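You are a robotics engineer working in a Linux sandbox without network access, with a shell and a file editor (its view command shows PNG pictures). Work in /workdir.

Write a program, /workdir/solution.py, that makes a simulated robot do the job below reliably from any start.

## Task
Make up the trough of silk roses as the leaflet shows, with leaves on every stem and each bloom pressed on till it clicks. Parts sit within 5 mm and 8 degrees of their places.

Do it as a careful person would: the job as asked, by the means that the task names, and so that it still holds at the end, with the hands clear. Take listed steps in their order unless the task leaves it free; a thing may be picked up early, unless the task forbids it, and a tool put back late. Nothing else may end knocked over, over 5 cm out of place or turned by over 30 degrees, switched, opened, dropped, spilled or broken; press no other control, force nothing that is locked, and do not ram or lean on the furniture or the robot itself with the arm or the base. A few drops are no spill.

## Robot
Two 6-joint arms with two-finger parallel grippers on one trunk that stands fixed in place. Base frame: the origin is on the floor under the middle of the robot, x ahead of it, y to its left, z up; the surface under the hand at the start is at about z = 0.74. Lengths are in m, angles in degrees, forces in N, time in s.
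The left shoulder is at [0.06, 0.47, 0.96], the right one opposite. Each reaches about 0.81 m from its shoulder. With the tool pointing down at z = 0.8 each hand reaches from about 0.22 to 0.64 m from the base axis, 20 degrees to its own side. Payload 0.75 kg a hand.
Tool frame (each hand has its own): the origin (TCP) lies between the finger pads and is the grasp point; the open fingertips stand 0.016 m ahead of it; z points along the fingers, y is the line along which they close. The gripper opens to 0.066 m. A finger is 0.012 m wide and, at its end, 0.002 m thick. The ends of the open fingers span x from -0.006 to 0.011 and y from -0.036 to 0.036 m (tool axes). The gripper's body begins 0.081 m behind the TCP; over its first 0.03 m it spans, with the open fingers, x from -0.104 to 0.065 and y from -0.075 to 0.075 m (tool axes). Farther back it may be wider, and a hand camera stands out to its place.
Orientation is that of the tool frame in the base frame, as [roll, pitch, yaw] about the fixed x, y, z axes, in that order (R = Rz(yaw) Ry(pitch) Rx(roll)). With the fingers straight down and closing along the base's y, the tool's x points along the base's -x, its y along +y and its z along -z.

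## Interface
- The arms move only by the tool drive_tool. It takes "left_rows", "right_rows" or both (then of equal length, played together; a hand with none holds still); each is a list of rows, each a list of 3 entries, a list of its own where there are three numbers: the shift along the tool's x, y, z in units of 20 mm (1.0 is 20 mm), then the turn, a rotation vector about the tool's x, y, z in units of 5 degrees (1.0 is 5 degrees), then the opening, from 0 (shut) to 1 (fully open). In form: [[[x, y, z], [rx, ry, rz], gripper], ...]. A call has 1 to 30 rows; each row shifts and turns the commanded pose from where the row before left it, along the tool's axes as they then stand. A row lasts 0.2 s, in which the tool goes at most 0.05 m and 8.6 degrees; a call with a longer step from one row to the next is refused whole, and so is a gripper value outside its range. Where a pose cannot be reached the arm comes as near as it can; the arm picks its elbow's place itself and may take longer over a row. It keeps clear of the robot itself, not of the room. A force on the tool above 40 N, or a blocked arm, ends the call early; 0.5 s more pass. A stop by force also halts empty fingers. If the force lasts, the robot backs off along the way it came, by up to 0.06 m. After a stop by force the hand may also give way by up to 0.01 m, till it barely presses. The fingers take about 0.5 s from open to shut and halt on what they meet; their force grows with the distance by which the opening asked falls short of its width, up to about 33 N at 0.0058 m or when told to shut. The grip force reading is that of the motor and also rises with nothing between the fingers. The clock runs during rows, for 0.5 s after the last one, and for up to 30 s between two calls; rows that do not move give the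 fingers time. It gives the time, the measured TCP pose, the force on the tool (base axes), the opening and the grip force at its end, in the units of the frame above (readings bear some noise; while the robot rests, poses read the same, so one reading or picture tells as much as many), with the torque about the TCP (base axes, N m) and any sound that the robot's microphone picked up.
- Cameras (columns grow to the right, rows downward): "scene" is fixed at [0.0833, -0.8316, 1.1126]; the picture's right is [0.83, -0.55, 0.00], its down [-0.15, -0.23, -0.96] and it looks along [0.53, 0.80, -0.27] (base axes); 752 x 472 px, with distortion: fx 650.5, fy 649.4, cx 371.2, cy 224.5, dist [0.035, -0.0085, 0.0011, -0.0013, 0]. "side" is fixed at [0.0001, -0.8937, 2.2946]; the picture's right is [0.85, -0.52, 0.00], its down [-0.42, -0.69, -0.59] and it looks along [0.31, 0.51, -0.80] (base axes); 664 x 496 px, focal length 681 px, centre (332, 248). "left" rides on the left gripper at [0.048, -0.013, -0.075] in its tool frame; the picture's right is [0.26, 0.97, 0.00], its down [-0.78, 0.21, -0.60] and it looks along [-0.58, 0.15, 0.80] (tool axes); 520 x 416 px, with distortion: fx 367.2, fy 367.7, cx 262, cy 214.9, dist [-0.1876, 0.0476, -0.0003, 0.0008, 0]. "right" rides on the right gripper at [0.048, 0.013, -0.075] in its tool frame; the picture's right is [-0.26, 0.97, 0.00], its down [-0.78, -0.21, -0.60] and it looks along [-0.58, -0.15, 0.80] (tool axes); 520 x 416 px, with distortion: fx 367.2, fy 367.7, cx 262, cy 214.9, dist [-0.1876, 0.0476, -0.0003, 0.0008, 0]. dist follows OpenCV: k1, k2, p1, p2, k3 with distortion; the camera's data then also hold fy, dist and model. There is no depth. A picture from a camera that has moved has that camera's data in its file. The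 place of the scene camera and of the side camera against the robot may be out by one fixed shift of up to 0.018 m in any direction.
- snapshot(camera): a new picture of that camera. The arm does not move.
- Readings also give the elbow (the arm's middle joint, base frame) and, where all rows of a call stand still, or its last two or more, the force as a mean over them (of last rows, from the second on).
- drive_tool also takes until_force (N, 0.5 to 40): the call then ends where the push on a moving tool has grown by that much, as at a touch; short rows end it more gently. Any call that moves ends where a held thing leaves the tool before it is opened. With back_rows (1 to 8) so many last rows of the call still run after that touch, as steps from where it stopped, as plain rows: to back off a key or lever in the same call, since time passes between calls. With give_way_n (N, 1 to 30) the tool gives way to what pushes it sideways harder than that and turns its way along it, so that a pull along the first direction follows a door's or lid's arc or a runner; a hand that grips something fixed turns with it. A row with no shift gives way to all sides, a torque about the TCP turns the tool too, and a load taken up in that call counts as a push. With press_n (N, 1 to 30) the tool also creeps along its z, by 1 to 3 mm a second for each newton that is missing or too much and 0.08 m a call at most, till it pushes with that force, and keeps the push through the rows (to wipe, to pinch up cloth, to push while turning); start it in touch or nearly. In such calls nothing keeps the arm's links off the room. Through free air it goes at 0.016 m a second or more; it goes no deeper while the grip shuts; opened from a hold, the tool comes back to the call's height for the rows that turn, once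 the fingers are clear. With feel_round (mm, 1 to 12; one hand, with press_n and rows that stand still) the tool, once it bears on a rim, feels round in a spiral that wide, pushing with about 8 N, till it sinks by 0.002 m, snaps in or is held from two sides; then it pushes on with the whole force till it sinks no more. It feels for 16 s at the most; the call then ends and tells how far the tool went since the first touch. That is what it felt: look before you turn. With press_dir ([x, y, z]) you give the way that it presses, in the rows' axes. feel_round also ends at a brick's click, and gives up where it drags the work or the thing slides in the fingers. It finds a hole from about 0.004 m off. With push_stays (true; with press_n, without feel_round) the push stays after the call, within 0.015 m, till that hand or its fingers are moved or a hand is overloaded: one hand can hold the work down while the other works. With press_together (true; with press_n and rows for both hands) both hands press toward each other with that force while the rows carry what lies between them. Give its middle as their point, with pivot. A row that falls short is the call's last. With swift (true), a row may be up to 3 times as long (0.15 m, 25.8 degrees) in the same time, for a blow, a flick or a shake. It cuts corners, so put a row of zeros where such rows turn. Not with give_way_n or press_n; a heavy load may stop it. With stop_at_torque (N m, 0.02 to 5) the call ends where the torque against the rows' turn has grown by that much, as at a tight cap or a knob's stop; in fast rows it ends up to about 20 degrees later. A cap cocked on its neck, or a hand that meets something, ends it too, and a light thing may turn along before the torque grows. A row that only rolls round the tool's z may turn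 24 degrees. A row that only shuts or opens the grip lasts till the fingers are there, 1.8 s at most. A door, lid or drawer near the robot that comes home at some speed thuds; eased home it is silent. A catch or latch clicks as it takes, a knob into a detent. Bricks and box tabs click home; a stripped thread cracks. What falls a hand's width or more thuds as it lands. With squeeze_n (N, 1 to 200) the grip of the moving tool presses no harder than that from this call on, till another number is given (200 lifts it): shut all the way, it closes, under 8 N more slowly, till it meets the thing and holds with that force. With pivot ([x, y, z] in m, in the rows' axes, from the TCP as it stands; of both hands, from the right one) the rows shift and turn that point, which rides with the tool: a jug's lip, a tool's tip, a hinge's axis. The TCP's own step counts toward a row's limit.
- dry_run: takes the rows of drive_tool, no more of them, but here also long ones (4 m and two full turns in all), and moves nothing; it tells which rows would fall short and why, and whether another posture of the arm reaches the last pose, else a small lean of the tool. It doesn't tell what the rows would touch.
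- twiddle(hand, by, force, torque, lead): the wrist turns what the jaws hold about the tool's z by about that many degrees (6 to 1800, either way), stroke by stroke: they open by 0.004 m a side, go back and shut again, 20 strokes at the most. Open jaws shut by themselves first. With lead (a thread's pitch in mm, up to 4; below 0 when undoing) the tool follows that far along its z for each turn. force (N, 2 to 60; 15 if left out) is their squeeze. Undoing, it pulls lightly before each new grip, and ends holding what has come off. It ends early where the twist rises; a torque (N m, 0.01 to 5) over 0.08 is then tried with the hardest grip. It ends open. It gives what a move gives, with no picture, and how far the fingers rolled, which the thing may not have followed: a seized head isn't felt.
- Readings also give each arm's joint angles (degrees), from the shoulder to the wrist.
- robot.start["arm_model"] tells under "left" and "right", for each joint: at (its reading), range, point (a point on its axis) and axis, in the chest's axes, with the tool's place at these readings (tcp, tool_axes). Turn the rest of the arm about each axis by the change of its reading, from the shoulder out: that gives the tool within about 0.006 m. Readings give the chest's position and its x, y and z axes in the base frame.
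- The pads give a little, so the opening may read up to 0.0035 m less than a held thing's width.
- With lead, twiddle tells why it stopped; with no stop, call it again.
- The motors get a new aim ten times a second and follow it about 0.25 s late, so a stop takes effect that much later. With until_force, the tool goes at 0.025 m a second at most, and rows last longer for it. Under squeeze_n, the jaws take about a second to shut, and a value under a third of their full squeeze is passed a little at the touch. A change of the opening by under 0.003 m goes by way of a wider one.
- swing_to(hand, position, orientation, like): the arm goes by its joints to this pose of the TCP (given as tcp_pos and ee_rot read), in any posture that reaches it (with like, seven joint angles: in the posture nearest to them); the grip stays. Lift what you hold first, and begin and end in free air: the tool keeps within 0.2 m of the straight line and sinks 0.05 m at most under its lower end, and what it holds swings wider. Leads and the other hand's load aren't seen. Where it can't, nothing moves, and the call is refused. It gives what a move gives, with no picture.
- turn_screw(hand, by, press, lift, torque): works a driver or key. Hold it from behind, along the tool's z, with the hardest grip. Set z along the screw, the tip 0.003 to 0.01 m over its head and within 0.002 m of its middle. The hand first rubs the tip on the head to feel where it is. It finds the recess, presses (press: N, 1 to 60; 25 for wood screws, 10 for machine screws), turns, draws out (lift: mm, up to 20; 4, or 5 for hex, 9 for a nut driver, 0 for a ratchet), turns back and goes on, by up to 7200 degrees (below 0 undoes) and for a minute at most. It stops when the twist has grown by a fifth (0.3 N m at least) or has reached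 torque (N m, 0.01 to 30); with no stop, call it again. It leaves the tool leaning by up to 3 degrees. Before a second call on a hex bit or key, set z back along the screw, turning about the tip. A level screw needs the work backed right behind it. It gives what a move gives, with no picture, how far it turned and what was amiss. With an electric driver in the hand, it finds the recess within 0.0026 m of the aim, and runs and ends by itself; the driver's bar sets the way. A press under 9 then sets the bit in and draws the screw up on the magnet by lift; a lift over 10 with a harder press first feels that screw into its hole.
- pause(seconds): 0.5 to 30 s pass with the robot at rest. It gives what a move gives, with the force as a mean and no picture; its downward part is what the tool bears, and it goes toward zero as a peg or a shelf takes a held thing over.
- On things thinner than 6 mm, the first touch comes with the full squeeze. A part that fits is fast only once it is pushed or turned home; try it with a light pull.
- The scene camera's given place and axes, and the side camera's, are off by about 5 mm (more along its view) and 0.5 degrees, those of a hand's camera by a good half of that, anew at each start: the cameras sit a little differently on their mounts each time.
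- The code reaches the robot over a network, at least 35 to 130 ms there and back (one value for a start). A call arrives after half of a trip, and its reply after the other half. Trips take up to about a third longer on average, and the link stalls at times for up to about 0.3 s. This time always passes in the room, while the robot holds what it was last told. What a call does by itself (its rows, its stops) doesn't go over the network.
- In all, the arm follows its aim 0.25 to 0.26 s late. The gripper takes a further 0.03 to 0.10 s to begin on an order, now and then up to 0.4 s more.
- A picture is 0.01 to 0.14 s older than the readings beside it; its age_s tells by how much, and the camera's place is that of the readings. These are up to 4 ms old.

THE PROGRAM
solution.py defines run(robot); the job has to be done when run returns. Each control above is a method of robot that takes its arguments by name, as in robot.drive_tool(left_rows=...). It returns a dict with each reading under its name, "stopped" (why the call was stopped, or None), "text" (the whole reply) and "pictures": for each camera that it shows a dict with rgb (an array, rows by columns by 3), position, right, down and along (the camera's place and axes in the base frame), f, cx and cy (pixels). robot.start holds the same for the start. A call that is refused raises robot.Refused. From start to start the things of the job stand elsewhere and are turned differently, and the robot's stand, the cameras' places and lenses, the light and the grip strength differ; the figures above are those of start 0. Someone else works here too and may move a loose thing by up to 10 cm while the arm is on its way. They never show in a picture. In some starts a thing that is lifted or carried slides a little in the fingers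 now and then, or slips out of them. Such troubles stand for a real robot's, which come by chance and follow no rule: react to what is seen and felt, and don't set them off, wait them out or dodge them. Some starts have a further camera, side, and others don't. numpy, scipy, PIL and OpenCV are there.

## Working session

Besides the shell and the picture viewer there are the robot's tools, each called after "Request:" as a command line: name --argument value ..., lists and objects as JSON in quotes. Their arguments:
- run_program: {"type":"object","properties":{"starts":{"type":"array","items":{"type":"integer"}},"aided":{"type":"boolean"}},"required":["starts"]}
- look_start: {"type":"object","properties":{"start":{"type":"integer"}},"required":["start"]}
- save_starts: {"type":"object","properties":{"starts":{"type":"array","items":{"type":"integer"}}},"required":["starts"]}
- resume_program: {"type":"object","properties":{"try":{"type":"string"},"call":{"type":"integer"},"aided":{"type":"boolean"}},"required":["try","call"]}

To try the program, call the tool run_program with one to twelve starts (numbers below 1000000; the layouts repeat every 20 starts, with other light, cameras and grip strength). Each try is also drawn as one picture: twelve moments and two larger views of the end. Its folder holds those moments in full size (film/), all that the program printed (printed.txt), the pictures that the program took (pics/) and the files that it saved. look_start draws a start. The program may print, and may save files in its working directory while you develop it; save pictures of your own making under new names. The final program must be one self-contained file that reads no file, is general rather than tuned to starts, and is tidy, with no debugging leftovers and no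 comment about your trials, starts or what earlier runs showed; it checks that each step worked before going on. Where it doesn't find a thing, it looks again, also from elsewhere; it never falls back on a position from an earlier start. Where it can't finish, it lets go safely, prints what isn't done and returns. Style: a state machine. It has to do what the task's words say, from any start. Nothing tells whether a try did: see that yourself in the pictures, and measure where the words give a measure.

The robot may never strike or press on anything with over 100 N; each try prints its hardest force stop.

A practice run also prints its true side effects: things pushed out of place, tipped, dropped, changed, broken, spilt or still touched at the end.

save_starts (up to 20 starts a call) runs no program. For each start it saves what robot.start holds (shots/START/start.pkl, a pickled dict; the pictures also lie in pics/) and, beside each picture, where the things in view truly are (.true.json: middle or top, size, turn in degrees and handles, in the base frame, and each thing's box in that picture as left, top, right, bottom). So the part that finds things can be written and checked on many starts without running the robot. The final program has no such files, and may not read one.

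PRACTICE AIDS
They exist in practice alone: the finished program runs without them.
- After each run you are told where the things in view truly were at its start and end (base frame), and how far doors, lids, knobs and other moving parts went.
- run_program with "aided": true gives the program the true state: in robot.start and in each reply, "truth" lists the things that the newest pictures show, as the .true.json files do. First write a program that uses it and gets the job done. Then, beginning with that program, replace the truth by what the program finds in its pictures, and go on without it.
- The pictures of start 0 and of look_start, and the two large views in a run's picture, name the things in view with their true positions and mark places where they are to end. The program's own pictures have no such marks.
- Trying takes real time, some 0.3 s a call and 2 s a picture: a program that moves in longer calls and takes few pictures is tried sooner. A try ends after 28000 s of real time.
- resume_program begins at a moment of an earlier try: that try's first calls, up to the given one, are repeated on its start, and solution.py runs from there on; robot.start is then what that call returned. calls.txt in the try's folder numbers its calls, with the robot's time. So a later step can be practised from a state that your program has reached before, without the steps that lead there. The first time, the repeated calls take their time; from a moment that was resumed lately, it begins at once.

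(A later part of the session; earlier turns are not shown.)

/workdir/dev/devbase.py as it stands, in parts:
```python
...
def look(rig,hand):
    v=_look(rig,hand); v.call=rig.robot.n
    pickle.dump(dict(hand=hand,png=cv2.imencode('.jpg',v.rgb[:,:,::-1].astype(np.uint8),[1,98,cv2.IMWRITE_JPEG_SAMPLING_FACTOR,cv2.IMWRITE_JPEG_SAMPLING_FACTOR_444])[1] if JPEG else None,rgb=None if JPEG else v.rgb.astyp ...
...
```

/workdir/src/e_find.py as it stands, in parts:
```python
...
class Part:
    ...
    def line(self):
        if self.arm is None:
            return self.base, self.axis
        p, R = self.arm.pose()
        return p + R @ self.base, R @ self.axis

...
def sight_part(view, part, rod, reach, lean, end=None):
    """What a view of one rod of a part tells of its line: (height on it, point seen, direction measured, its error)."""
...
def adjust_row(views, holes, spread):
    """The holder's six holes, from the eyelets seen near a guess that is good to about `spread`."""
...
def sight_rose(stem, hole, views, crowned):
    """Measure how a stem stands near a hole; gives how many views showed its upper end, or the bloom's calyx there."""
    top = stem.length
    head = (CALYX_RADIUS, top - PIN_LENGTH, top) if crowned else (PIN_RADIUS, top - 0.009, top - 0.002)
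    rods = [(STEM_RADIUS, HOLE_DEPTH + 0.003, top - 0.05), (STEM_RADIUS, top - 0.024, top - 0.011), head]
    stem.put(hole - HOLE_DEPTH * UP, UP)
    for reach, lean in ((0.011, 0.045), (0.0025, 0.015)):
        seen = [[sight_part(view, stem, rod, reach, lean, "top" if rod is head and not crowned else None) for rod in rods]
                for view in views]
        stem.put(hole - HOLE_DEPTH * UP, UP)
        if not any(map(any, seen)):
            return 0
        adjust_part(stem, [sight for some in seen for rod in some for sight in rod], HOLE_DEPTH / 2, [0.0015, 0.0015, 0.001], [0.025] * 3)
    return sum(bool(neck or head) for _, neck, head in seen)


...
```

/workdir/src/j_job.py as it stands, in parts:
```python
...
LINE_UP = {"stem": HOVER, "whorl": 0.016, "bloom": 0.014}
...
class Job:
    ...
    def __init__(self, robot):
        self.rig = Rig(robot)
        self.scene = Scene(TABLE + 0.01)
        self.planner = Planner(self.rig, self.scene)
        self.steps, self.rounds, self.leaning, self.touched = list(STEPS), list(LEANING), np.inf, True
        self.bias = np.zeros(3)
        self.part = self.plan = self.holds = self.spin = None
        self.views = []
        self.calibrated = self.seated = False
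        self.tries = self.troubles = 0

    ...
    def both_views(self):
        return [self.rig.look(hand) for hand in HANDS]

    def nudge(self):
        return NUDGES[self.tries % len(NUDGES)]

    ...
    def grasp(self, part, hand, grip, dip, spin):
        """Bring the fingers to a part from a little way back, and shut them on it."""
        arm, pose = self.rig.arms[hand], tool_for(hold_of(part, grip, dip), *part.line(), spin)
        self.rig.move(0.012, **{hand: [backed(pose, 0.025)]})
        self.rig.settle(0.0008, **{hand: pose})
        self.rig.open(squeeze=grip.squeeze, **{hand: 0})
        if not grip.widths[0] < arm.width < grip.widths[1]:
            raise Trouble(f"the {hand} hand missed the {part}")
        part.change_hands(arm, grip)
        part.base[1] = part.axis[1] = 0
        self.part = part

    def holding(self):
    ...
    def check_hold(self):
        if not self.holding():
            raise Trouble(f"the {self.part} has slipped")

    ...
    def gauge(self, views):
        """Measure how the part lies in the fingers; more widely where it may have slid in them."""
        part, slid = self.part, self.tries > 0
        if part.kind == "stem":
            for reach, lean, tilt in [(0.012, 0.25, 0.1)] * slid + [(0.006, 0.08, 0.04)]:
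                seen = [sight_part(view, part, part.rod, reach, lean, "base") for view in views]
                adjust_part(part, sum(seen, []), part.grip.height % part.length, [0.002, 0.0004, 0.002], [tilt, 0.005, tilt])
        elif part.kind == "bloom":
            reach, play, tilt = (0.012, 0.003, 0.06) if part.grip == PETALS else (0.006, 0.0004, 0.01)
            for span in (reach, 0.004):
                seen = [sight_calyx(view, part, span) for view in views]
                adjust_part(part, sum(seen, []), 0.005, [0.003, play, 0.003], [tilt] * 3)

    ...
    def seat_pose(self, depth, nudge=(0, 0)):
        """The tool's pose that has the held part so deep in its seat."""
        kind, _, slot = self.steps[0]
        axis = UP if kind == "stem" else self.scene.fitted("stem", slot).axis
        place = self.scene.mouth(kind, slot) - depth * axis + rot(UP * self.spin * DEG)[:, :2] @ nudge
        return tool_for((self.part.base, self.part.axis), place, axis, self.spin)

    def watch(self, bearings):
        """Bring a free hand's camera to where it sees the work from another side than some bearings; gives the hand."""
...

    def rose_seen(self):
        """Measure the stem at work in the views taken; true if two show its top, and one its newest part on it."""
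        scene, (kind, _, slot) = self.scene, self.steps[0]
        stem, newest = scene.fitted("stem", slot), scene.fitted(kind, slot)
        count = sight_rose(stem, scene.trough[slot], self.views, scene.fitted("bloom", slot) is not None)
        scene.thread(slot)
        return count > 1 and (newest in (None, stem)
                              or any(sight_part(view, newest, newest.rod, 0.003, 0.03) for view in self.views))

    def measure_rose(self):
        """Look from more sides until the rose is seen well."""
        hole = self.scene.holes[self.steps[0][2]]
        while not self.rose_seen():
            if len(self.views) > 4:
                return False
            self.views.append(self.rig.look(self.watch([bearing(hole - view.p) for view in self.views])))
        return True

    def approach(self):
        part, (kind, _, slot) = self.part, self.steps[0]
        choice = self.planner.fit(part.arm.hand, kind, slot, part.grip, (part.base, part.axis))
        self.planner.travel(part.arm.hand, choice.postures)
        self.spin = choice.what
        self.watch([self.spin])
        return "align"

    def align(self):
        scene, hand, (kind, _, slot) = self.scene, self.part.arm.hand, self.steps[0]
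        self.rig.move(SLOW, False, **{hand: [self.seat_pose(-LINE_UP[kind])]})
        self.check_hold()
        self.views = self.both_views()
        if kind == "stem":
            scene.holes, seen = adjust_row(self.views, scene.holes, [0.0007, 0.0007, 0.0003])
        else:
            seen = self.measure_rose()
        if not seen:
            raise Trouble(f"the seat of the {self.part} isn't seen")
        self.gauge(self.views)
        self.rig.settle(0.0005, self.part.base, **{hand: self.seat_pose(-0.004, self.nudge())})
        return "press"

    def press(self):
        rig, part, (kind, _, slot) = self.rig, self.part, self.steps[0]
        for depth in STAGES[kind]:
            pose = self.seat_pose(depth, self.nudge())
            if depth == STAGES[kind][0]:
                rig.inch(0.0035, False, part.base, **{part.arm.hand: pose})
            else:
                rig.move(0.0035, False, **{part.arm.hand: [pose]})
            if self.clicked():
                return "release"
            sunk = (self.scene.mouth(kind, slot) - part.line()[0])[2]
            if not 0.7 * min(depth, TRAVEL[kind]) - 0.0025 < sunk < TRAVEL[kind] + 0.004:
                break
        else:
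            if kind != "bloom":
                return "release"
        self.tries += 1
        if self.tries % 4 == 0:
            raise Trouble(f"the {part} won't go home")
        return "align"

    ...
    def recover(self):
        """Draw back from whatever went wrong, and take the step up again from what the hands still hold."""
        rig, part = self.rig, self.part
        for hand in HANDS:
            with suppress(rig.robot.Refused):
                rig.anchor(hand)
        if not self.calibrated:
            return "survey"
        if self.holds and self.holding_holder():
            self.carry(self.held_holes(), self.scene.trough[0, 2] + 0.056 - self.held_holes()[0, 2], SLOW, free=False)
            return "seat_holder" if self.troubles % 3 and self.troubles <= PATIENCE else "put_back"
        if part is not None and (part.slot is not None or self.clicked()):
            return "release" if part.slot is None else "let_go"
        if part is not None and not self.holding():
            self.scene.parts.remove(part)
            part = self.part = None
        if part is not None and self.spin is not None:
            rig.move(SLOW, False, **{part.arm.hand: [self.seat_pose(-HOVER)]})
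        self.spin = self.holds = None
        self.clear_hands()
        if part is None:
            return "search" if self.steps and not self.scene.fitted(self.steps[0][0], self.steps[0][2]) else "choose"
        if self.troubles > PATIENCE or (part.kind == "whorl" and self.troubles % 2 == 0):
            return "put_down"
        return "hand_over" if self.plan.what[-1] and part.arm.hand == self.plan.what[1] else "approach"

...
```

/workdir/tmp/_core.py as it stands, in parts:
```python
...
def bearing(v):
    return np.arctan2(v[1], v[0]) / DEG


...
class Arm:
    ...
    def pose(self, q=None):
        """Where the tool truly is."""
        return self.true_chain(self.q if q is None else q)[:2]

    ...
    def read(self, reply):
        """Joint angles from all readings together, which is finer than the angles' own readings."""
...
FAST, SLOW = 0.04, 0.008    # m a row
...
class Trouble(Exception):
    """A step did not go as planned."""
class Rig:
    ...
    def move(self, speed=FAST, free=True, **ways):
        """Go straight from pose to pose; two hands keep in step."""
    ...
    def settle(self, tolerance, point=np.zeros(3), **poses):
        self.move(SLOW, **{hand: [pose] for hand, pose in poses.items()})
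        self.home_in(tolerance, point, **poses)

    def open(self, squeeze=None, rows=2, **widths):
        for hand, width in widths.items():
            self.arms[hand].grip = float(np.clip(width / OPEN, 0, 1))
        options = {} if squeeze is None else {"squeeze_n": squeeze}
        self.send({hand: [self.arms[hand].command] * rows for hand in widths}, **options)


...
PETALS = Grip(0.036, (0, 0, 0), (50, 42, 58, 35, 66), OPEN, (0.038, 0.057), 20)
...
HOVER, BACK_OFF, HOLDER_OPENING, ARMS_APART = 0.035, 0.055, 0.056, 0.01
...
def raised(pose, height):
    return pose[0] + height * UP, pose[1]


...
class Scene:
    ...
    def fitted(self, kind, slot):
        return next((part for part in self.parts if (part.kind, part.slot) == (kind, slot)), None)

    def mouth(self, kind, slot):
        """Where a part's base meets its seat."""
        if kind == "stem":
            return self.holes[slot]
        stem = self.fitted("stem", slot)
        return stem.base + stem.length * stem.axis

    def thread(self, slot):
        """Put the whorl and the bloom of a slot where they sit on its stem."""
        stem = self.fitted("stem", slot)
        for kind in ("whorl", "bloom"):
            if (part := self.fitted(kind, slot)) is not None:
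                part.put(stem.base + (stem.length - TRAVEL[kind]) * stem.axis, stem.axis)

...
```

```bash
cd /workdir && cat src/a_geom.py src/b_arm.py src/c_view.py
```

```text
from collections import namedtuple
from contextlib import suppress
from functools import cached_property

import cv2
import numpy as np
from scipy.ndimage import map_coordinates, maximum_filter
from scipy.spatial.distance import cdist
from scipy.spatial.transform import Rotation

DEG = np.pi / 180
UP = np.array([0.0, 0.0, 1.0])
HANDS = ("left", "right")
OTHER = {"left": "right", "right": "left"}
SIDE = {"left": 1, "right": -1}

# Sizes of the kit's things, in m.
TROUGH_MOUTH, TROUGH_HEIGHT, TROUGH_FLOOR = (0.352, 0.042), 0.058, 0.02
HOLDER_HEIGHT, HOLE_PITCH, HOLE_DEPTH = 0.0553, 0.06, 0.04
STEM_LENGTH = {"short": 0.139, "medium": 0.169, "long": 0.199}
STEM_RADIUS, PIN_RADIUS, PIN_LENGTH, COLLAR_BELOW_TOP = 0.003, 0.0018, 0.01, 0.043
HUB_RADIUS, WHORL_HEIGHT = 0.006, 0.018
CALYX_RADIUS, CALYX_HEIGHT, SEPAL_FLARE, BLOOM_HEIGHT = 0.0055, 0.0103, 0.68, 0.041
RACK_FLOOR, PEG_HEIGHT = 0.004, 0.012


# ---------------------------------------------------------------- geometry

def unit(v):
    v = np.asarray(v, float)
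    return v / np.linalg.norm(v, axis=-1, keepdims=True)


def cross(a, b):
    return a[..., [1, 2, 0]] * b[..., [2, 0, 1]] - a[..., [2, 0, 1]] * b[..., [1, 2, 0]]


def rot(vector):
    return cv2.Rodrigues(np.asarray(vector, float))[0]


def rotvec(R):
    return Rotation.from_matrix(R).as_rotvec()


def orthonormal(M):
    u, _, vt = np.linalg.svd(M)
    return u @ vt


def heading(degrees):
    return np.array([np.cos(degrees * DEG), np.sin(degrees * DEG), 0.0])


def bearing(v):
    return np.arctan2(v[1], v[0]) / DEG


def tool_axes(azimuth, dip, roll=0.0):
    """Fingers pointing along an azimuth, dipped below the level; the camera is on the lower side."""
    z = heading(azimuth) * np.cos(dip * DEG) - UP * np.sin(dip * DEG)
    y = heading(azimuth + 90)
    return np.column_stack([cross(y, z), y, z]) @ rot(UP * roll * DEG)


def frame(axis, forward):
    """Axes with z along an axis and x as near to a forward direction as it can be."""
    side = unit(cross(axis, forward))
    return np.column_stack([cross(side, axis), side, axis])


def angle_between(a, b):
    return np.arccos(np.clip(unit(a) @ unit(b), -1, 1)) / DEG


def placed(balls, p, R):
    """Balls (x, y, z, radius) given in a frame of their own, in the outer frame."""
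    return np.c_[p + balls[:, :3] @ R.T, balls[:, 3]]


def chain_of_balls(start, end, radius, step):
    count = int(np.linalg.norm(end - start) / step) + 2
    return np.c_[np.linspace(start, end, count), np.full(count, radius)]


def gap(balls, others):
    return (cdist(balls[:, :3], others[:, :3]) - balls[:, 3:] - others[:, 3]).min()


def grid(x, y, z):
    return np.stack(np.broadcast_arrays(x[:, None], y[None, :], z), -1)


# ---------------------------------------------------------------- arms

JOINTS = [0, 1, 3, 4, 5, 6]
# Errors of an arm, found anew by the survey: joint zeros, camera shift and turn on its mount,
# shift and tilt of the arm's foot.
ZERO, CAM_SHIFT, CAM_TURN, FOOT_SHIFT, FOOT_TILT = slice(0, 6), slice(6, 9), slice(9, 12), slice(12, 15), slice(15, 17)
ERROR_SPREAD = np.r_[np.array([1, 0.6, 0.6, 2.5, 1.5, 2]) * DEG, [0.003] * 3, [0.35 * DEG] * 3,
                     [0.005] * 3, [0.1 * DEG] * 2]
LINK_MASS = np.array([0, 0.8, 0.7, 0.4, 0.3, 0.6])
# How far a joint's command must lead it: constant, per N m of weight, friction, friction per N m.
LEAD = DEG * np.array([[0, 0, 0.13, 0], [0, -0.125, 0.55, 0.075], [0, -0.11, 0.2, 0.04],
                       [0, -1.2, 0.13, 0], [0, -0.1, 0.25, 0], [0, 0, 0.24, 0]])
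LEAD_SPREAD = DEG * np.array([[0.03, 0, 0.05, 0], [0.1, 0.02, 0.15, 0.02], [0.1, 0.02, 0.1, 0.02],
                              [0.1, 0.3, 0.05, 0], [0.1, 0.2, 0.1, 0], [0.05, 0, 0.05, 0]])
LEAD_NOISE = DEG * np.array([0.06, 0.08, 0.15, 0.5, 0.22, 0.5])
LEAD_DRIFT = DEG * np.array([0.22, 0.65, 0.55, 0.4, 0.35, 0.35])
JOINT_SLACK = DEG * np.array([0.015, 0.03, 0.04, 0.3, 0.08, 0.3])
OPEN = 0.066


def hand_balls(side):
    """Balls (x, y, z, radius) that fill a shut hand, and which way each moves as the fingers open."""
    finger = [[x, 0.012, -0.06, 0.015] for x in (-0.01, 0.01)]
    for z in (0.0125, 0.006, -0.002, -0.011, -0.021, -0.033, -0.046):
        back = 0.0153 - z
        radius = min(0.002 + 0.2 * back, 0.013)
        finger += [[x, radius, z, radius] for x in np.linspace(-0.001 - 0.38 * back + radius, 0.008 + 0.35 * back - radius, 3)]
    body = [[x, y, -0.085, 0.016] for x in (-0.011, 0.011) for y in np.linspace(-0.062, 0.062, 7)]
    body += [[0.054, -0.013 * side, -0.08, 0.014], [0.035, -0.013 * side, -0.083, 0.01], [-0.052, 0, -0.122, 0.018],
             [-0.085, 0.008, -0.118, 0.026], [-0.085, -0.008, -0.118, 0.026],
             [0, 0, -0.122, 0.036], [0, 0, -0.162, 0.044]]
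    balls = np.vstack([finger, np.array(finger) * [1, -1, 1, 1], body])
    return balls, np.outer(np.repeat([0.5, -0.5, 0], [len(finger), len(finger), len(body)]), [0, 1, 0, 0])


class Arm:
    """One arm: its kinematics, its calibration and the friction of its joints."""

    def __init__(self, start, hand):
        model, chest = start["arm_model"][hand], np.array(start["chest position"])
        self.hand = hand
        self.at = np.array(model["at"])[JOINTS] * DEG
        self.limits = np.array(model["range"])[JOINTS] * DEG
        self.points = np.array(model["point"])[JOINTS] + chest
        self.axes = unit(np.array(model["axis"])[JOINTS])
        self.tcp = np.array(model["tcp"]) + chest
        self.tool = orthonormal(np.array(model["tool_axes"]).T)
        self.shoulder = self.points[1]
        self.error = np.zeros(len(ERROR_SPREAD))
        self.lead_terms = LEAD.copy()
        self.lead_cov = np.array([np.diag(s ** 2) for s in LEAD_SPREAD])
        self.grip = 1.0
        self.hull, self.spread = hand_balls(SIDE[hand])
        self.read(start)
        self.aim(self.q)
        p, R = self.chain(self.q)[:2]
        camera = start["pictures"][hand]
        self.mount = (R.T @ (camera["position"] - p),
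                      R.T @ orthonormal(np.column_stack([camera[k] for k in ("right", "down", "along")])))

    def chain(self, q):
        """Tool place and axes by the maker's model, with each joint's point and axis."""
        R, t, points, axes = np.eye(3), np.zeros(3), [], []
        for point, axis, angle in zip(self.points, self.axes, q - self.at):
            points.append(R @ point + t)
            axes.append(R @ axis)
            turn = rot(axis * angle)
            t, R = t + R @ (point - turn @ point), R @ turn
        return R @ self.tcp + t, R @ self.tool, np.array(points), np.array(axes)

    def weight(self, q):
        """Torque of the arm's own weight about each joint."""
        p, R, points, axes = self.chain(q)
        centres = np.vstack([points[1], (points[1:5] + points[2:6]) / 2, p - 0.11 * R[:, 2]])
        moments = np.triu(np.tile(LINK_MASS, (6, 1)))
        levers = moments @ centres - moments.sum(1)[:, None] * points
        return (cross(levers, -9.8 * UP) * axes).sum(1)

    def true_chain(self, q):
        e = self.error
        p, R, points, axes = self.chain(q + e[ZERO])
        tilt = rot(np.r_[e[FOOT_TILT], 0])
        origin = self.shoulder + e[FOOT_SHIFT] - tilt @ self.shoulder
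        return tilt @ p + origin, tilt @ R, points @ tilt.T + origin, axes @ tilt.T

    def pose(self, q=None):
        """Where the tool truly is."""
        return self.true_chain(self.q if q is None else q)[:2]

    def true_mount(self):
        return self.mount[0] + self.error[CAM_SHIFT], rot(self.error[CAM_TURN]) @ self.mount[1]

    def camera(self, q):
        p, R = self.pose(q)
        place, axes = self.true_mount()
        return p + R @ place, R @ axes

    def solve(self, p, R, q=None, true=True):
        """Joint readings that put the tool at a pose, and how far short they fall."""
        q = np.array(self.q if q is None else q)
        for _ in range(60):
            now, axes_now, points, axes = self.true_chain(q) if true else self.chain(q)
            miss = np.r_[p - now, 0.2 * rotvec(R @ axes_now.T)]
            if np.linalg.norm(miss) < 2e-5:
                break
            J = np.vstack([cross(axes, now - points).T, 0.2 * axes.T])
            step = np.linalg.solve(J.T @ J + 1e-5 * np.eye(6), J.T @ miss)
            q = np.clip(q + step * min(1, 0.3 / np.abs(step).max()), *self.limits.T)
        return q, np.linalg.norm(miss)

    def shifted(self, point, place):
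        """Joint readings that bring a point of the tool to a place near by, with the wrist as it is."""
        q = self.q.copy()
        for _ in range(4):
            p, R, points, axes = self.true_chain(q)
            now = p + R @ point
            q[:3] += np.linalg.solve(cross(axes[:3], now - points[:3]).T, place - now)
        return q

    def postures(self, p, R):
        """The postures that reach a pose, with the wrist bent down and up."""
        upper, fore, hand = self.points[2] - self.shoulder, self.points[4] - self.points[2], self.tcp - self.points[4]
        a, b = np.linalg.norm([upper, fore], axis=1)
        reach = p - np.linalg.norm(hand) * R[:, 2] - self.shoulder - self.error[FOOT_SHIFT]
        span = np.linalg.norm(reach)
        if not 0.24 < span < a + b - 0.012:
            return []
        rise = np.arcsin(reach[2] / span) + np.arccos((a * a + span * span - b * b) / (2 * a * span))
        bend = np.arccos((span * span - a * a - b * b) / (2 * a * b))
        q = np.zeros(6)
        q[:3] = self.at[:3] + [np.arctan2(cross(fore, reach)[2], fore[:2] @ reach[:2]) * self.axes[0, 2],
                               np.arctan2(upper[2], upper @ heading(bearing(fore))) - rise,
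                               bend - angle_between(upper, fore) * DEG]
        _, straight, _, axes = self.chain(q)
        M = straight.T @ R
        found = []
        for way in (1, -1):
            wrist = np.array([np.arctan2(way * M[1, 2], way * M[0, 2]), way * np.arccos(np.clip(M[2, 2], -1, 1)),
                              np.arctan2(way * M[2, 1], -way * M[2, 0])])
            q[3:] = wrist * np.sign((axes[3:] * straight.T[[2, 1, 2]]).sum(1))
            found.append(q - self.error[ZERO])
        return [q for q in found if (np.abs(q - self.limits.mean(1)) < np.diff(self.limits)[:, 0] / 2 - 10 * DEG).all()]

    def balls(self, q, width, load=()):
        """Balls that fill the hand, the forearm and a load given in the tool's frame."""
        p, R, points, _ = self.true_chain(q)
        hand = np.vstack([self.hull + width * self.spread, np.reshape(load, (-1, 4))])
        return np.vstack([placed(hand, p, R), chain_of_balls(points[4], points[2], 0.038, 0.04)])

    def azimuth(self, point):
        return bearing(point - self.shoulder)

    def read(self, reply):
        """Joint angles from all readings together, which is finer than the angles' own readings."""
        h = self.hand
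        told = np.array(reply[h + "_joint angles"])[JOINTS] * DEG
        R = Rotation.from_euler("xyz", reply[h + "_ee_rot"], degrees=True).as_matrix()
        p, axes_now, points, axes = self.chain(told)
        J = np.vstack([cross(axes, p - points).T / 1e-4, axes.T / 6e-4, np.eye(6) / 1e-3])
        miss = np.r_[(reply[h + "_tcp_pos"] - p) / 1e-4, rotvec(R @ axes_now.T) / 6e-4, np.zeros(6)]
        self.q = told + np.linalg.lstsq(J, miss, rcond=None)[0]
        self.width = reply[h + "_gripper_width"]
        self.force = np.array(reply[h + "_wrist_force"])

    def aim(self, command):
        self.command = command
        self.commanded = self.chain(command)[:2]

    def lead_basis(self, q, sense):
        weight = self.weight(q)
        return np.c_[np.ones(6), weight, sense, sense * np.abs(weight)]

    def lead(self, q, sense):
        return (self.lead_basis(q, sense) * self.lead_terms).sum(1)

    def learn(self, before, command, sense):
        """Update the friction terms of the joints that a free move has just driven."""
        basis, moved = self.lead_basis(self.q, sense), self.q - before
        for j in np.flatnonzero(sense):
            P = self.lead_cov[j]
            P[0, 0] += (0.015 * DEG) ** 2 + (min(np.abs(moved).max(), 0.5) * 0.1 * DEG) ** 2
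            surprise = command[j] - self.q[j] - basis[j] @ self.lead_terms[j]
            if abs(surprise) < 0.6 * DEG + 2 * LEAD_NOISE[j] and (
                    moved[j] * sense[j] > 0.05 * DEG or surprise * sense[j] > 0):
                gain = P @ basis[j] / (basis[j] @ P @ basis[j] + LEAD_NOISE[j] ** 2)
                self.lead_terms[j] += gain * surprise
                P -= np.outer(gain, basis[j] @ P)
        self.lead_terms[:, 0] = np.clip(self.lead_terms[:, 0], -LEAD_DRIFT, LEAD_DRIFT)

    def commands(self, postures):
        """Joint commands that lead each joint by its friction along a list of postures."""
        held, sense, out = self.q, np.zeros(6), []
        for q in postures:
            moves = np.abs(q - held) > JOINT_SLACK
            sense = np.where(moves, np.sign(q - held), sense)
            held = np.where(moves | ((q - held) * sense > 0), q, held)
            out.append(held + self.lead(held, sense))
        return out, sense

    def rows(self, commands):
        out = []
        for command in commands:
            p0, R0 = self.commanded
            self.aim(command)
            p, R = self.commanded
            out.append([(R0.T @ (p - p0) / 0.02).tolist(), (rotvec(R0.T @ R) / DEG / 5).tolist(), self.grip])
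        return out


# ---------------------------------------------------------------- pictures

class View:
    """A picture of a hand's camera, placed in the room by its arm's calibration."""

    def __init__(self, arm, picture):
        self.arm, self.width = arm, arm.width
        self.rgb = picture["rgb"].astype(np.float32)
        self.K = np.array([[picture["f"], 0, picture["cx"]],
                           [0, picture.get("fy", picture["f"]), picture["cy"]], [0, 0, 1.0]])
        self.dist = np.array(picture.get("dist", np.zeros(5)), float)
        R = orthonormal(np.column_stack([picture[k] for k in ("right", "down", "along")])) @ arm.mount[1].T
        self.q = arm.solve(picture["position"] - R @ arm.mount[0], R, true=False)[0]
        self.place()

    @cached_property
    def clear(self):
        """1 where the picture shows anything but the black hands."""
        high = self.rgb.max(2)
        black = np.float32((high < 95) & (high - self.rgb.min(2) < 0.3 * high + 4))
        return 1 - cv2.dilate(cv2.morphologyEx(black, cv2.MORPH_OPEN, np.ones((5, 5))), np.ones((7, 7)))

    @cached_property
    def green(self):
        return greenness(cv2.GaussianBlur(self.rgb, (0, 0), 0.7))

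    def place(self):
        self.p, self.R = self.arm.camera(self.q)

    def pixels(self, x):
        """Pixels of points given in the camera's axes."""
        z = np.maximum(x[..., 2], 1e-4)
        a, b = x[..., 0] / z, x[..., 1] / z
        r2 = a * a + b * b
        k1, k2, p1, p2, _ = self.dist
        gain = 1 + k1 * r2 + k2 * r2 * r2
        u = np.stack([a * gain + 2 * p1 * a * b + p2 * (r2 + 2 * a * a),
                      b * gain + p1 * (r2 + 2 * b * b) + 2 * p2 * a * b], -1)
        return np.where((r2 < 2)[..., None], u * self.K[[0, 1], [0, 1]] + self.K[:2, 2], -99)

    def project(self, points):
        return self.pixels((points - self.p) @ self.R)

    def sample(self, points, image=None):
        """What the picture shows at a 2-D array of points; 0 outside the picture."""
        u = self.project(points).astype(np.float32)
        return cv2.remap(self.rgb if image is None else image, u[..., 0], u[..., 1], cv2.INTER_LINEAR)


def greenness(rgb):
    """0 for grey, wood, petals and the black hands; 1 for stems and leaves."""
    r, g, b = np.moveaxis(rgb, -1, 0)
    return np.clip(((2 * g - r - b) / (r + g + b + 25) - 0.085) / 0.09, 0, 1)


def at_pixels(image, u):
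    return map_coordinates(image, [u[..., 1], u[..., 0]], order=1, mode="nearest")


def peak(score):
    """The highest place of a 2-D score, between its cells; None at the border."""
    i, j = np.unravel_index(score.argmax(), score.shape)
    if not (0 < i < score.shape[0] - 1 and 0 < j < score.shape[1] - 1):
        return None
    lines = score[i - 1:i + 2, j], score[i, j - 1:j + 2]
    return np.array([i, j]) + [0.5 * (a - c) / min(a - 2 * b + c, -1e-9) for a, b, c in lines]


# Outer radius, brightness around it, the mix of colours in which a ring shows best, and how far out it is looked at.
RING_LOOK = {"eyelet": (0.0066, 0.3, [0, 0, 1], 0.0095), "hub": (0.0062, 0.45, [0, 0.4, 0.6], 0.0095),
             "bore": (0.0062, 0.6, [0, 0.4, 0.6], 0.0045)}


def ring_template(kind, step):
    outer, around, _, reach = RING_LOOK[kind]
    k = np.arange(-int(reach / step), int(reach / step) + 1) * step
    r = np.hypot(k[:, None], k)
    beyond = lambda radius: np.clip((r - radius) / 0.0014 + 0.5, 0, 1)
    return (beyond(0.0034) + beyond(outer) * (around - 1)).astype(np.float32)


def find_rings(view, kind, z, near=None, radius=0.03):
    """Middles of the holder's eyelets or of the whorls' hubs, taken to lie level at height z."""
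    height = view.p[2] - z
    reach = min(height / np.tan(22 * DEG), np.sqrt(max(0.55 ** 2 - height ** 2, 0)))
    middle, half = (view.p, reach) if near is None else (near, radius + 0.01)
    if half < 0.015 or height < 0.02:
        return []
    x, y = (np.arange(c - half, c + half, 0.001) for c in middle[:2])
    grey = view.rgb @ np.float32(RING_LOOK[kind][2])
    template = ring_template(kind, 0.001)
    score = cv2.matchTemplate(view.sample(grid(x, y, z), grey), template, cv2.TM_CCOEFF_NORMED)
    circles = np.array([heading(a) for a in range(0, 360, 15)]) * np.c_[[0.0012, 0.005, RING_LOOK[kind][3]]][..., None]
    fine, found = np.arange(-28, 29) * 0.0004, []
    for i, j in np.argwhere((score > 0.5) & (score == maximum_filter(score, 9))) + len(template) // 2:
        c = np.array([x[i], y[j], z])
        hole, ring, around = view.sample(c + circles) + 6
        white = np.median(ring[:, 0]) > 1.75 * np.median(around[:, 0])
        if (np.hypot(*(c - view.p)[:2]) > reach or greenness(around - 6).mean() < 0.8 or white != (kind == "eyelet")
                or np.percentile(ring[:, 1], 10) < 1.15 * hole[:, 1].mean()):
            continue
        close = cv2.matchTemplate(view.sample(c + grid(fine, fine, 0), grey), ring_template(kind, 0.0004),
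                                  cv2.TM_CCOEFF_NORMED)
        best = peak(close)
        if best is not None and close.max() > 0.7:
            found.append(c + np.r_[(best - (len(close) - 1) / 2) * 0.0004, 0])
    return found
```

```bash
cd /workdir && cp -r src tmp/src_027 && python - <<'EOF'
import re
p='src/e_find.py'; s=open(p).read()
s=s.replace('''    """Measure how a stem stands near a hole; gives how many views showed its upper end, or the bloom's calyx there."""''','''    """Measure how a stem stands near a hole; gives the views that showed its upper end, or the bloom's calyx there."""''')
s=s.replace('''        if not any(map(any, seen)):
            return 0
''','''        if not any(map(any, seen)):
            return []
''')
s=s.replace('''    return sum(bool(neck or head) for _, neck, head in seen)''','''    return [view for view, (_, neck, head) in zip(views, seen) if neck or head]''')
open(p,'w').write(s)
p='src/j_job.py'; s=open(p).read()
old=s[s.index("    def rose_seen(self):"):s.index("    def approach(self):")]
new='''    def rose_seen(self):
        """Measure the stem at work; gives the views that show its top, if two do and one shows its newest part on it."""
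        scene, (kind, _, slot) = self.scene, self.steps[0]
        stem, newest = scene.fitted("stem", slot), scene.fitted(kind, slot)
        views = sight_rose(stem, scene.trough[slot], self.views, scene.fitted("bloom", slot) is not None)
        scene.thread(slot)
        whole = newest in (None, stem) or any(sight_part(view, newest, newest.rod, 0.003, 0.03) for view in self.views)
        return views if len(views) > 1 and whole else []

    def measure_rose(self):
        """Look from more sides until the rose is seen well; gives the views that show it."""
        hole = self.scene.holes[self.steps[0][2]]
        while not (views := self.rose_seen()) and len(self.views) < 5:
            self.views.append(self.rig.look(self.watch([bearing(hole - view.p) for view in self.views])))
        return views

'''
s=s.replace(old,new)
old=s[s.index("    def align(self):"):s.index("    def press(self):")]
new='''    def align(self):
        """Seat and part are measured in the same views, so that the cameras' errors cancel."""
        scene, hand, (kind, _, slot) = self.scene, self.part.arm.hand, self.steps[0]
        self.rig.move(SLOW, False, **{hand: [self.seat_pose(-LINE_UP[kind])]})
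        self.check_hold()
        views = self.views = self.both_views()
        if kind == "stem":
            scene.holes, seen = adjust_row(views, scene.holes, [0.0007, 0.0007, 0.0003])
        else:
            views = seen = self.measure_rose()
        if not seen:
            raise Trouble(f"the seat of the {self.part} isn't seen")
        self.gauge(views)
        self.rig.settle(0.0005, self.part.base, **{hand: self.seat_pose(-0.004, self.nudge())})
        return "press"

'''
s=s.replace(old,new)
s=s.replace('''        part.base[1] = part.axis[1] = 0
        self.part = part
''','''        part.base[1] = part.axis[1] = 0
        self.part, self.grasped_axis = part, part.axis
''')
s=s.replace('''            reach, play, tilt = (0.012, 0.003, 0.06) if part.grip == PETALS else (0.006, 0.0004, 0.01)
''','''            reach, play, tilt = (0.012, 0.003, 0.06) if part.grip == PETALS else (0.006, 0.0004, 0.01)
            part.axis = self.grasped_axis
''')
s=s.replace("self.part = self.plan = self.holds = self.spin = None\n        self.views","self.part = self.grasped_axis = self.plan = self.holds = self.spin = None\n        self.views")
s=s.replace('''        if part is not None and self.spin is not None:
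            rig.move(SLOW, False, **{part.arm.hand: [self.seat_pose(-HOVER)]})
        self.spin = self.holds = None
''','''        at_seat, self.spin, self.holds = part is not None and self.spin is not None, None, None
        if at_seat:
            sunk = (self.scene.mouth(part.kind, self.steps[0][2]) - part.line()[0])[2]
            rig.move(SLOW, False, **{part.arm.hand: [raised(part.arm.pose(), sunk + HOVER)]})
''')
open(p,'w').write(s)
EOF
cat dev/devbase.py; cat dev/x5.py; cat dev/lib.py; cat dev/o1.py; ls runs/027_start141 | grep s_6 | head -40
```

```text
# ================= development wrapper (not part of the final program)
import pickle, time, os, traceback, io
np.set_printoptions(precision=4, suppress=True, linewidth=200)
_LOG=open('log.txt','w')
def say(*a): _print(*a,file=_LOG,flush=True)
_print=print
def print(*a): say('PRINT',*a)
def mm(v): return (np.asarray(v)*1e3).round(1)
def which():
    return int(os.getcwd().split('start')[-1].split('_')[0])
class Spy:
    """Wraps the robot: counts calls, keeps the last truth."""
    def __init__(s,robot):
        s.r=robot; s.start=robot.start; s.n=0; s.truth={}; s.t=0; s.Refused=robot.Refused; s.t0=time.time()
    def __getattr__(s,name):
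        def f(**kw):
            try: r=getattr(s.r,name)(**kw)
            finally: s.n+=1
            if name!='snapshot':
                s.t=r.get('t',s.t)
                ex=[l for l in r['text'].split('\n') if l and not any(l.startswith(k) for k in('t:','left_','right_','chest','left joints allow','right joints allow'))]
                if r['stopped'] or (ex and name!='dry_run'): say('   call',s.n,name,'t',r.get('t'),'|',r['stopped'],'|',ex)
            s.truth=r.get('truth') or s.truth
            return r
        return f
_KEEP=('Job','Rig','Arm','Part','Scene','Planner','Grip','Choice','View')
class _P(pickle.Pickler):
    def persistent_id(s,o):
        if isinstance(o,Spy): return 'robot'
        if isinstance(o,type) and o.__name__ in _KEEP: return o.__name__
    def reducer_override(s,o):
        if type(o).__name__ in _KEEP:
            if isinstance(o,tuple): return (type(o),tuple(o))
            return (object.__new__,(type(o),),o.__dict__)
        return NotImplemented
class _U(pickle.Unpickler):
    def persistent_load(s,k): return s.robot if k=='robot' else (lambda *a: Grip(*a[:len(Grip._fields)])) if k=='Grip' else globals()[k]
def load_job(f,robot=None):
    u=_U(open(f,'rb')); u.robot=robot; return u.load()
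def things(job):
    T=job.rig.robot.truth; return T.get('things',[]) if isinstance(T,dict) else T
def truth_of(job,part):
    b,a=part.line(); c=b+a*part.length/2
    L=[t for t in things(job) if part.kind in t['name'].split()[-1]]
    if not L: return ''
    t=min(L,key=lambda t:np.linalg.norm(t['centre']-c)); d=t['centre']-c
    return f"true-est {mm(d)} tilt {t['tilt']}/{angle_between(a,UP):.1f}" if np.linalg.norm(d)<.04 else 'no truth'
_look=Rig.look; _state=['']
def look(rig,hand):
    v=_look(rig,hand); v.call=rig.robot.n
    pickle.dump(dict(hand=hand,png=cv2.imencode('.jpg',v.rgb[:,:,::-1].astype(np.uint8),[1,98,cv2.IMWRITE_JPEG_SAMPLING_FACTOR,cv2.IMWRITE_JPEG_SAMPLING_FACTOR_444])[1] if JPEG else None,rgb=None if JPEG else v.rgb.astype(np.uint8),K=v.K,dist=v.dist,q=v.q,p=v.p,R=v.R,width=v.width,qs={h:a.q for h,a in rig.arms.items()},widths={h:a.width for h,a in rig.arms.items()},truth=rig.robot.truth,call=rig.robot.n),open(f'v_{rig.robot.n:04d}_{_state[0]}_{hand}.pkl','wb')); return v
Rig.look=look; JPEG=True
def align_frame(job):
    """aided runs: turn and shift the calibrated frame on to the true one so that truth can be compared"""
    S=job.scene
    if S.trough is None or S.holes is None: return
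    P0=np.array([[.46,.01+(k-2.5)*.06,.8043] for k in range(6)]+[[.47,y,.749] for y in(.405,.33,.255)]+[[.44,y,.749] for y in(-.235,-.31,-.385)])
    P=np.vstack([S.holes]+[p.base for p in S.parts if p.kind=='whorl']); d=np.linalg.norm(P[None]-P0[:,None],axis=2); ok=d.min(1)<.015; P=P[d.argmin(1)][ok]; P0=P0[ok]; a=P-P.mean(0); b=P0-P0.mean(0)
    yaw=np.arctan2((a[:,0]*b[:,1]-a[:,1]*b[:,0]).sum(),(a[:,:2]*b[:,:2]).sum()); G=rot(UP*yaw); t=P0.mean(0)-G@P.mean(0)
    say('frame',round(yaw/DEG,2),mm(t))
    for arm in job.rig.arms.values():
        p=G@arm.pose()[0]+t; arm.error[0]+=yaw*arm.axes[0][2]; arm.error[FOOT_SHIFT]+=p-arm.pose()[0]
    S.board+=t[2]; S.trough=S.trough@G.T+t; S.stands[:,:3]=S.stands[:,:3]@G.T+t
    if S.holes is not None: S.holes=S.holes@G.T+t
    for p in S.parts: p.base=G@p.base+t
_step=Job.step; STOP=lambda job,state: False
def step(job,state):
    R=job.rig.robot; _state[0]=state
    keep,job.views=job.views,[]
    with open(f's_{R.n:04d}_{state}.pkl','wb') as f: _P(f).dump(job)
    job.views=keep
    if STOP(job,state): return None
    c0=time.process_time(); n0=R.n; st=job.steps[0] if job.steps and job.seated else ''
    nxt=_step(job,state); info=''
    if state=='survey':
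        align_frame(job); S=job.scene; info=f'board {S.board:.4f} trough {mm(S.trough[[0,5],:2].ravel()) if S.trough is not None else None} '+' '.join(f'{p.sort}({p.base[0]*1e3:.0f},{p.base[1]*1e3:.0f})' for p in S.parts)
    elif state=='choose' and nxt=='pick': w=job.plan.what; info=f'{st} cost {job.plan.cost:.1f} from {w[0].base[:2].round(3)} {w[1]} dip {w[3]} spin {w[4]:.0f} pass {w[5]} q {(job.plan.postures[0]/DEG).round()}'
    elif state=='seat_holder': info=f'{mm((job.scene.holes-job.scene.trough)[[0,5]].ravel())}'
    elif state=='approach' and nxt=='align': info=f'spin {job.spin:.0f} '+' '.join(str((a.q/DEG).round()) for a in job.rig.arms.values())
    elif state=='verify' and job.scene.fitted(st[0],st[2]):
        p=job.scene.fitted('stem',st[2]); info=f'{st[0]} {st[2]} views {len(job.views)} top off {mm(p.base+p.length*p.axis-job.scene.trough[st[2]]-(p.length-HOLE_DEPTH)*UP)} foot {mm(p.base+.02*p.axis-job.scene.trough[st[2]])[:2]} bias {mm(job.bias)[:2]} {truth_of(job,p)} | {truth_of(job,job.scene.fitted(st[0],st[2])) if st[0]!="stem" else ""}'
    elif job.part is not None and job.part.arm is not None:
        p=job.part; g=p.grip; dip=np.arctan2(-p.axis[2],-p.axis[0])/DEG
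        info=f'w {p.arm.width} hold {mm(p.base+g.height%p.length*p.axis-g.point)} dip {dip:.1f} '+(truth_of(job,p) if state=='align' else '')
        if state=='align': info+=f' views {len(job.views)}'
        if state=='press': info+=f' depth {mm((job.scene.mouth(st[0],st[2])-p.line()[0]))}'
    say(f'{n0} {state}->{nxt} t={R.t:.0f} cpu {time.process_time()-c0:.1f} {info}')
    return nxt
Job.step=step
RESUME=None
def run(robot):
    try:
        spy=Spy(robot)
        if RESUME:
            f=RESUME() if callable(RESUME) else RESUME; job=load_job(f,spy); n,state=os.path.basename(f)[2:-4].split('_',1); spy.n=int(n); job.rig.take(robot.start); job.work(state)
        else: job=Job(spy); job.work()
        _print('left',len(job.steps),'t',spy.t,*([mm(job.scene.lean(k))[:2] for k in range(6)] if not job.steps else [])); say('LEAN',*([mm(job.scene.lean(k))[:2] for k in range(6)] if not job.steps else [])); say('END left',len(job.steps),'t',spy.t,'wall',round(time.time()-spy.t0))
    except Exception: say(traceback.format_exc()); _print('EXC',traceback.format_exc()[-100:])
RESUME='/workdir/runs/024_start119/s_0673_choose.pkl'
def experiment(job):
    rig,scene,pl=job.rig,job.scene,job.planner
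    for slot,variants in PLAN:
        job.steps=[INSPECTION[slot]]; job.views=[]; job.measure_rose()
        bloom,stem=scene.fitted('bloom',slot),scene.fitted('stem',slot); dip=-12
        ch={h:pl.pick(h,bloom,GENTLE,dip) for h in HANDS}; hand=min(HANDS,key=lambda h:ch[h].cost); arm=rig.arms[hand]; spin=ch[hand].what
        arm.grip=GENTLE.opening/OPEN; pl.travel(hand,ch[hand].postures)
        hold=hold_of(bloom,CALYX,dip); aside,ahead=heading(spin+90),heading(spin); F=np.array([aside,ahead])
        job.part,job.spin=bloom,spin; bloom.change_hands(arm,CALYX); keep=bloom.base,bloom.axis; bloom.base,bloom.axis=hold
        job.watch([spin]); bloom.base,bloom.axis=keep; bloom.change_hands(None); job.part=None
        hole=scene.holes[slot]; z=bloom.base[2]
        pose=lambda s: tool_for(hold,np.r_[(hole+s*aside)[:2],z],UP,spin)
        def peek():
            V=job.both_views(); s2=Part('stem',stem.sort,stem.base); n=sight_rose(s2,hole,V,True)
            t=[t for t in things(job) if 'whorl' in t['name'] and np.linalg.norm(np.array(t['centre'])[:2]-hole[:2])<.02]
            return f"top {mm(F@(s2.base+s2.length*s2.axis-hole))} foot {mm(F@(s2.base-hole))} {angle_between(s2.axis,UP):.1f}"+(f" (whorl {mm(F@(t[0]['centre']-hole))})" if t else '')
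        say('slot',slot,hand,'spin',spin,'hole-trough',mm(F@(hole-scene.trough[slot])),peek())
        full=(stem.length-.01)/.04*.0017+.001
        for mode,way,t in variants:
            t*=.001; slack=.0015 if mode!='grip' else 0
            rig.move(0.012,**{hand:[backed(pose(0),.025)]}); rig.settle(.0008,**{hand:pose(0)})
            if mode=='grip': rig.open(squeeze=2,**{hand:0})
            else: rig.open(**{hand:.011+2*slack})
            w=arm.width; point=hold[0]
            if mode!='once': rig.inch(.003,False,point,**{hand:pose(-way*(full+slack))})
            rig.inch(.003,False,point,**{hand:pose(way*(t+slack-.001))})
            for _ in range(3):
                got=way*(arm.pose()[0]-pose(0)[0])@aside-slack
                if got>t-.0003: break
                rig.inch(.001,False,point,**{hand:pose(way*(t+slack))})
            got=way*(arm.pose()[0]-pose(0)[0])@aside-slack
            held=peek()
            rig.open(**{hand:GENTLE.opening}); rig.move(0.012,False,**{hand:[backed(arm.pose())]})
            say(f'{mode} way {way} t {t*1e3:.1f} got {got*1e3:.1f} w {w} | held {held} | after {peek()}')
        job.clear_hands()
V=[('fork',w,t) for t in (0,1.5,3,4.5) for w in (1,-1,1)]+[('grip',w,t) for t in (1.5,3) for w in (1,-1,1)]
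PLAN=[(3,V),(1,V)]
Job.work=lambda job,state: experiment(job)
import glob,pickle,time,sys,os
os.makedirs('/workdir/tmp/off',exist_ok=True); _cwd=os.getcwd(); os.chdir('/workdir/tmp/off')
_src=''.join(open(f).read() for f in sorted(glob.glob('/workdir/src/[a-y]_*.py')))+open('/workdir/dev/devbase.py').read()
open('/workdir/tmp/_core.py','w').write(_src); sys.path.insert(0,'/workdir/tmp')
import _core
from _core import *
print=_core._print; os.chdir(_cwd)
np.set_printoptions(precision=4,suppress=True,linewidth=200)
def start(st): return pickle.load(open(f'/workdir/shots/{st}/start.pkl','rb'))
def loadv(f,job=None):
    d=pickle.load(open(f,'rb')); v=View.__new__(View)
    v.rgb=(d['rgb'] if d.get('rgb') is not None else cv2.imdecode(d['png'],1)[:,:,::-1]).astype(np.float32); v.K,v.dist,v.q,v.p,v.R,v.width=d['K'],d['dist'],d['q'],d['p'],d['R'],d['width']; v.d=d; v.hand=d['hand']; v.name=os.path.basename(f)[2:-4]
    if job: v.arm=job.rig.arms[v.hand]; v.place()
    return v
def rundir(r): return r if r[0]=='/' else '/workdir/runs/'+r.replace('.','_start')
def state_at(run,n):
    """the last saved state at or before call n"""
    fs=[f for f in sorted(glob.glob(rundir(run)+'/s_*.pkl'),key=lambda f:(os.path.basename(f)[:6],os.path.getmtime(f))) if int(os.path.basename(f)[2:6])<=n]
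    return load_job(fs[-1])
def views(run,lo,hi,job=None):
    return [loadv(f,job) for f in sorted(glob.glob(rundir(run)+'/v_*.pkl')) if lo<=int(os.path.basename(f)[2:6])<=hi]
def loadrun(run,mark='cal'):
    S=pickle.load(open(f'{run}/state_{mark}.pkl','rb')); arms={h:Arm(S['start'],h) for h in HANDS}
    for h in HANDS: arms[h].error=S['arms'][h]['error']
    V={}
    for f in sorted(glob.glob(f'{run}/v_*.pkl')):
        v=loadv(f); v.arm=arms[v.hand]; v.place(); V[os.path.basename(f)[2:-4]]=v
    return arms,V
def bgr(v,gamma=1): return (255*(v.rgb[:,:,::-1]/255)**gamma).astype(np.uint8).copy()
def sheet(ims,cols,out='/workdir/tmp/a.png',scale=1):
    ims=[cv2.resize(i,None,fx=scale,fy=scale,interpolation=cv2.INTER_CUBIC if scale>1 else cv2.INTER_AREA) if scale!=1 else i for i in ims]
    H=max(i.shape[0] for i in ims);W=max(i.shape[1] for i in ims); M=np.zeros((H*((len(ims)+cols-1)//cols),W*cols,3),np.uint8)
    for k,i in enumerate(ims): M[k//cols*H:k//cols*H+i.shape[0],k%cols*W:k%cols*W+i.shape[1]]=i if i.ndim==3 else i[...,None]
    cv2.imwrite(out,M)
def label(im,t): cv2.putText(im,t,(3,13),0,.45,(0,255,255),1); return im
"""collect every bloom gauge situation: (job before, views)"""
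from lib import *
import re
def cases(runs,first=True):
    for r in runs:
        for d in sorted(glob.glob(f'/workdir/runs/{r}_start*')):
            L=open(d+'/log.txt').read().split('\n'); cur=None
            for i,l in enumerate(L):
                m=re.search(r"choose->pick.*\('(\w+)', '(\w+)', (\d)\)",l)
                if m: cur=m.groups(); k=0
                m=re.match(r'(\d+) align->press',l)
                if m and cur[0]=='bloom':
                    nxt=[x for x in L[i+1:i+4] if ' press->' in x]
                    if nxt and (k==0 or not first):
                        yield d,int(m[1]),int(nxt[0].split()[0]),cur,k,'release' in nxt[0]
                    k+=1
if __name__=='__main__':
    acc={}
    for d,n0,n1,cur,k,ok in cases(['024']):
        if cur[2] not in '345' or not ok: continue
        job=load_job(f'{d}/s_{n1:04d}_press.pkl'); p=job.part; V=views(d,n0+1,n1,job); arm=p.arm; arm.q=V[0].d['qs'][arm.hand]; b,a=p.line()
        for v in V:
            if v.arm is arm: continue
            side=unit(cross(a,v.p-b)); el=np.arcsin(unit(v.p-b)@a)/DEG
            pts=b+np.arange(30,-5,-.1)[:,None,None]*1e-3*a+np.arange(-25,25,.1)[None,:,None]*1e-3*side
            acc.setdefault(cur[1],[]).append((v.sample(pts),el))
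    ims=[]
    for c,L in acc.items():
        print(c,np.round([e for _,e in L]))
        for im in (np.mean([i for i,_ in L],0),L[0][0],L[3][0]):
            im=(255*(im[...,::-1]/255)**.6).astype(np.uint8).copy()
            for z in range(0,30,5):
                for x in range(-20,21,5): cv2.circle(im,(250+x*10,300-z*10),1,(255,0,0),-1)
            ims.append(im)
    sheet(ims,3)
```

```bash
cd /workdir && grep -n "choose->" runs/027_start141/log.txt | tail -3; grep -h "'bloom', 'pink', 3" runs/02[47]*/log.txt | grep choose | awk '{print $15,$16,$17,$18,$19,$20,$21,$22,$23}' | sort | uniq -c | sort -rn | head -30; cat dev/mk.sh; cat dev/x6.py | head -30
```

```text
136:585 choose->pick t=1066 cpu 0.6 ('bloom', 'red', 4) cost 1.3 from [ 0.62  -0.313] right dip 50 spin 72 pass False q [  0.  42.  78.  47.  55. -94.]
147:619 choose->pick t=1126 cpu 0.7 ('bloom', 'pink', 2) cost 10.5 from [ 0.621 -0.389] right dip 50 spin 36 pass True q [ -2.  30. 102.  58.  27. -83.]
157:659 choose->pick t=1209 cpu 0.6 ('bloom', 'pink', 3) cost 1.9 from [ 0.535 -0.235] right dip 35 spin 12 pass False q [ 35.  25. 126.  41. -31. -21.]
     12 right dip 35 spin 12 pass False q [
      9 right dip 35 spin 5 pass False q [
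      2 right dip 42 spin 61 pass False q [
      1 right dip 35 spin 47 pass False q [
#!/bin/bash
cd /workdir; cat src/[a-y]_*.py dev/devbase.py "$@" > solution.py; python -c "import ast;ast.parse(open('solution.py').read())"
RESUME='/workdir/runs/024_start119/s_0673_choose.pkl'
def experiment(job):
    rig,scene,pl=job.rig,job.scene,job.planner; rng=np.random.default_rng(1)
    for slot,variants in PLAN:
        job.steps=[INSPECTION[slot]]; job.views=[]; job.measure_rose()
        bloom,stem=scene.fitted('bloom',slot),scene.fitted('stem',slot); dip=-12
        ch={h:pl.pick(h,bloom,GENTLE,dip) for h in HANDS}; hand=min(HANDS,key=lambda h:ch[h].cost); arm=rig.arms[hand]; spin=ch[hand].what
        arm.grip=GENTLE.opening/OPEN; pl.travel(hand,ch[hand].postures)
        hold=hold_of(bloom,CALYX,dip); aside,ahead=heading(spin+90),heading(spin); F=np.array([aside,ahead])
        job.part,job.spin=bloom,spin; bloom.change_hands(arm,CALYX); keep=bloom.base,bloom.axis; bloom.base,bloom.axis=hold
        job.watch([spin]); bloom.base,bloom.axis=keep; bloom.change_hands(None); job.part=None
        hole=scene.holes[slot]; z=bloom.base[2]; point=hold[0]
        pose=lambda s,up=0: tool_for(hold,np.r_[(hole+np.array(s)@F)[:2],z+up],UP,spin)
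        def peek():
            V=job.both_views(); s2=Part('stem',stem.sort,stem.base); n=sight_rose(s2,hole,V,True)
            return F@(s2.base+(s2.length-.008)*s2.axis-hole)
        def go(s,up,tol):
            for k in range(3):
                rig.inch(.003,False,point,**{hand:pose(s,up)})
                p,R=arm.pose(); p0,R0=pose(s,up); miss=p+R@point-p0-R0@point
                if np.linalg.norm(miss[:2])<tol: break
            return miss
        def handle(now,goal,lift=0,over=0,fork=True,tol=.0005,sq=2):
            rig.settle(.0008,**{hand:pose([goal[0] if tol<.001 else now[0],now[1]])})
            rig.open(squeeze=sq,**{hand:0}); w=arm.width
            p,R=arm.pose(); up=(p+R@point)[2]-z+lift; got=F@(p+R@point-hole); goal=np.array([goal[0],goal[1]+got[1]-now[1]])
            if over: rig.inch(.003,False,point,**{hand:pose(goal+over*unit(goal-now),up)})
            miss=go(goal,up,tol)
            if fork: rig.open(**{hand:.0135}); rig.send({hand:[arm.command]*3})
            w2=arm.width
```

```bash
cd /workdir && for f in runs/027*/log.txt; do awk "/'bloom', 'pink', 3/{on=1} on&&/align->/{printf \"v%s \", \$NF} on&&/release->/{print \"\"; exit}" $f; done; cat > dev/x7.py <<'EOF'
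RESUME='/workdir/runs/027_start141/s_0659_choose.pkl'
STOP=lambda job,state: state=='choose' and not job.steps
EOF
dev/mk.sh dev/x7.py
```

```text
v3 
v3 v3 v3 v3 v2 v2 v3 v3 v3 v3 v2 v3 v2 v3 v3 v3 
v2 
v3 
v2 
v2 
v3 
v2 
v2 
v2 
v2 
```

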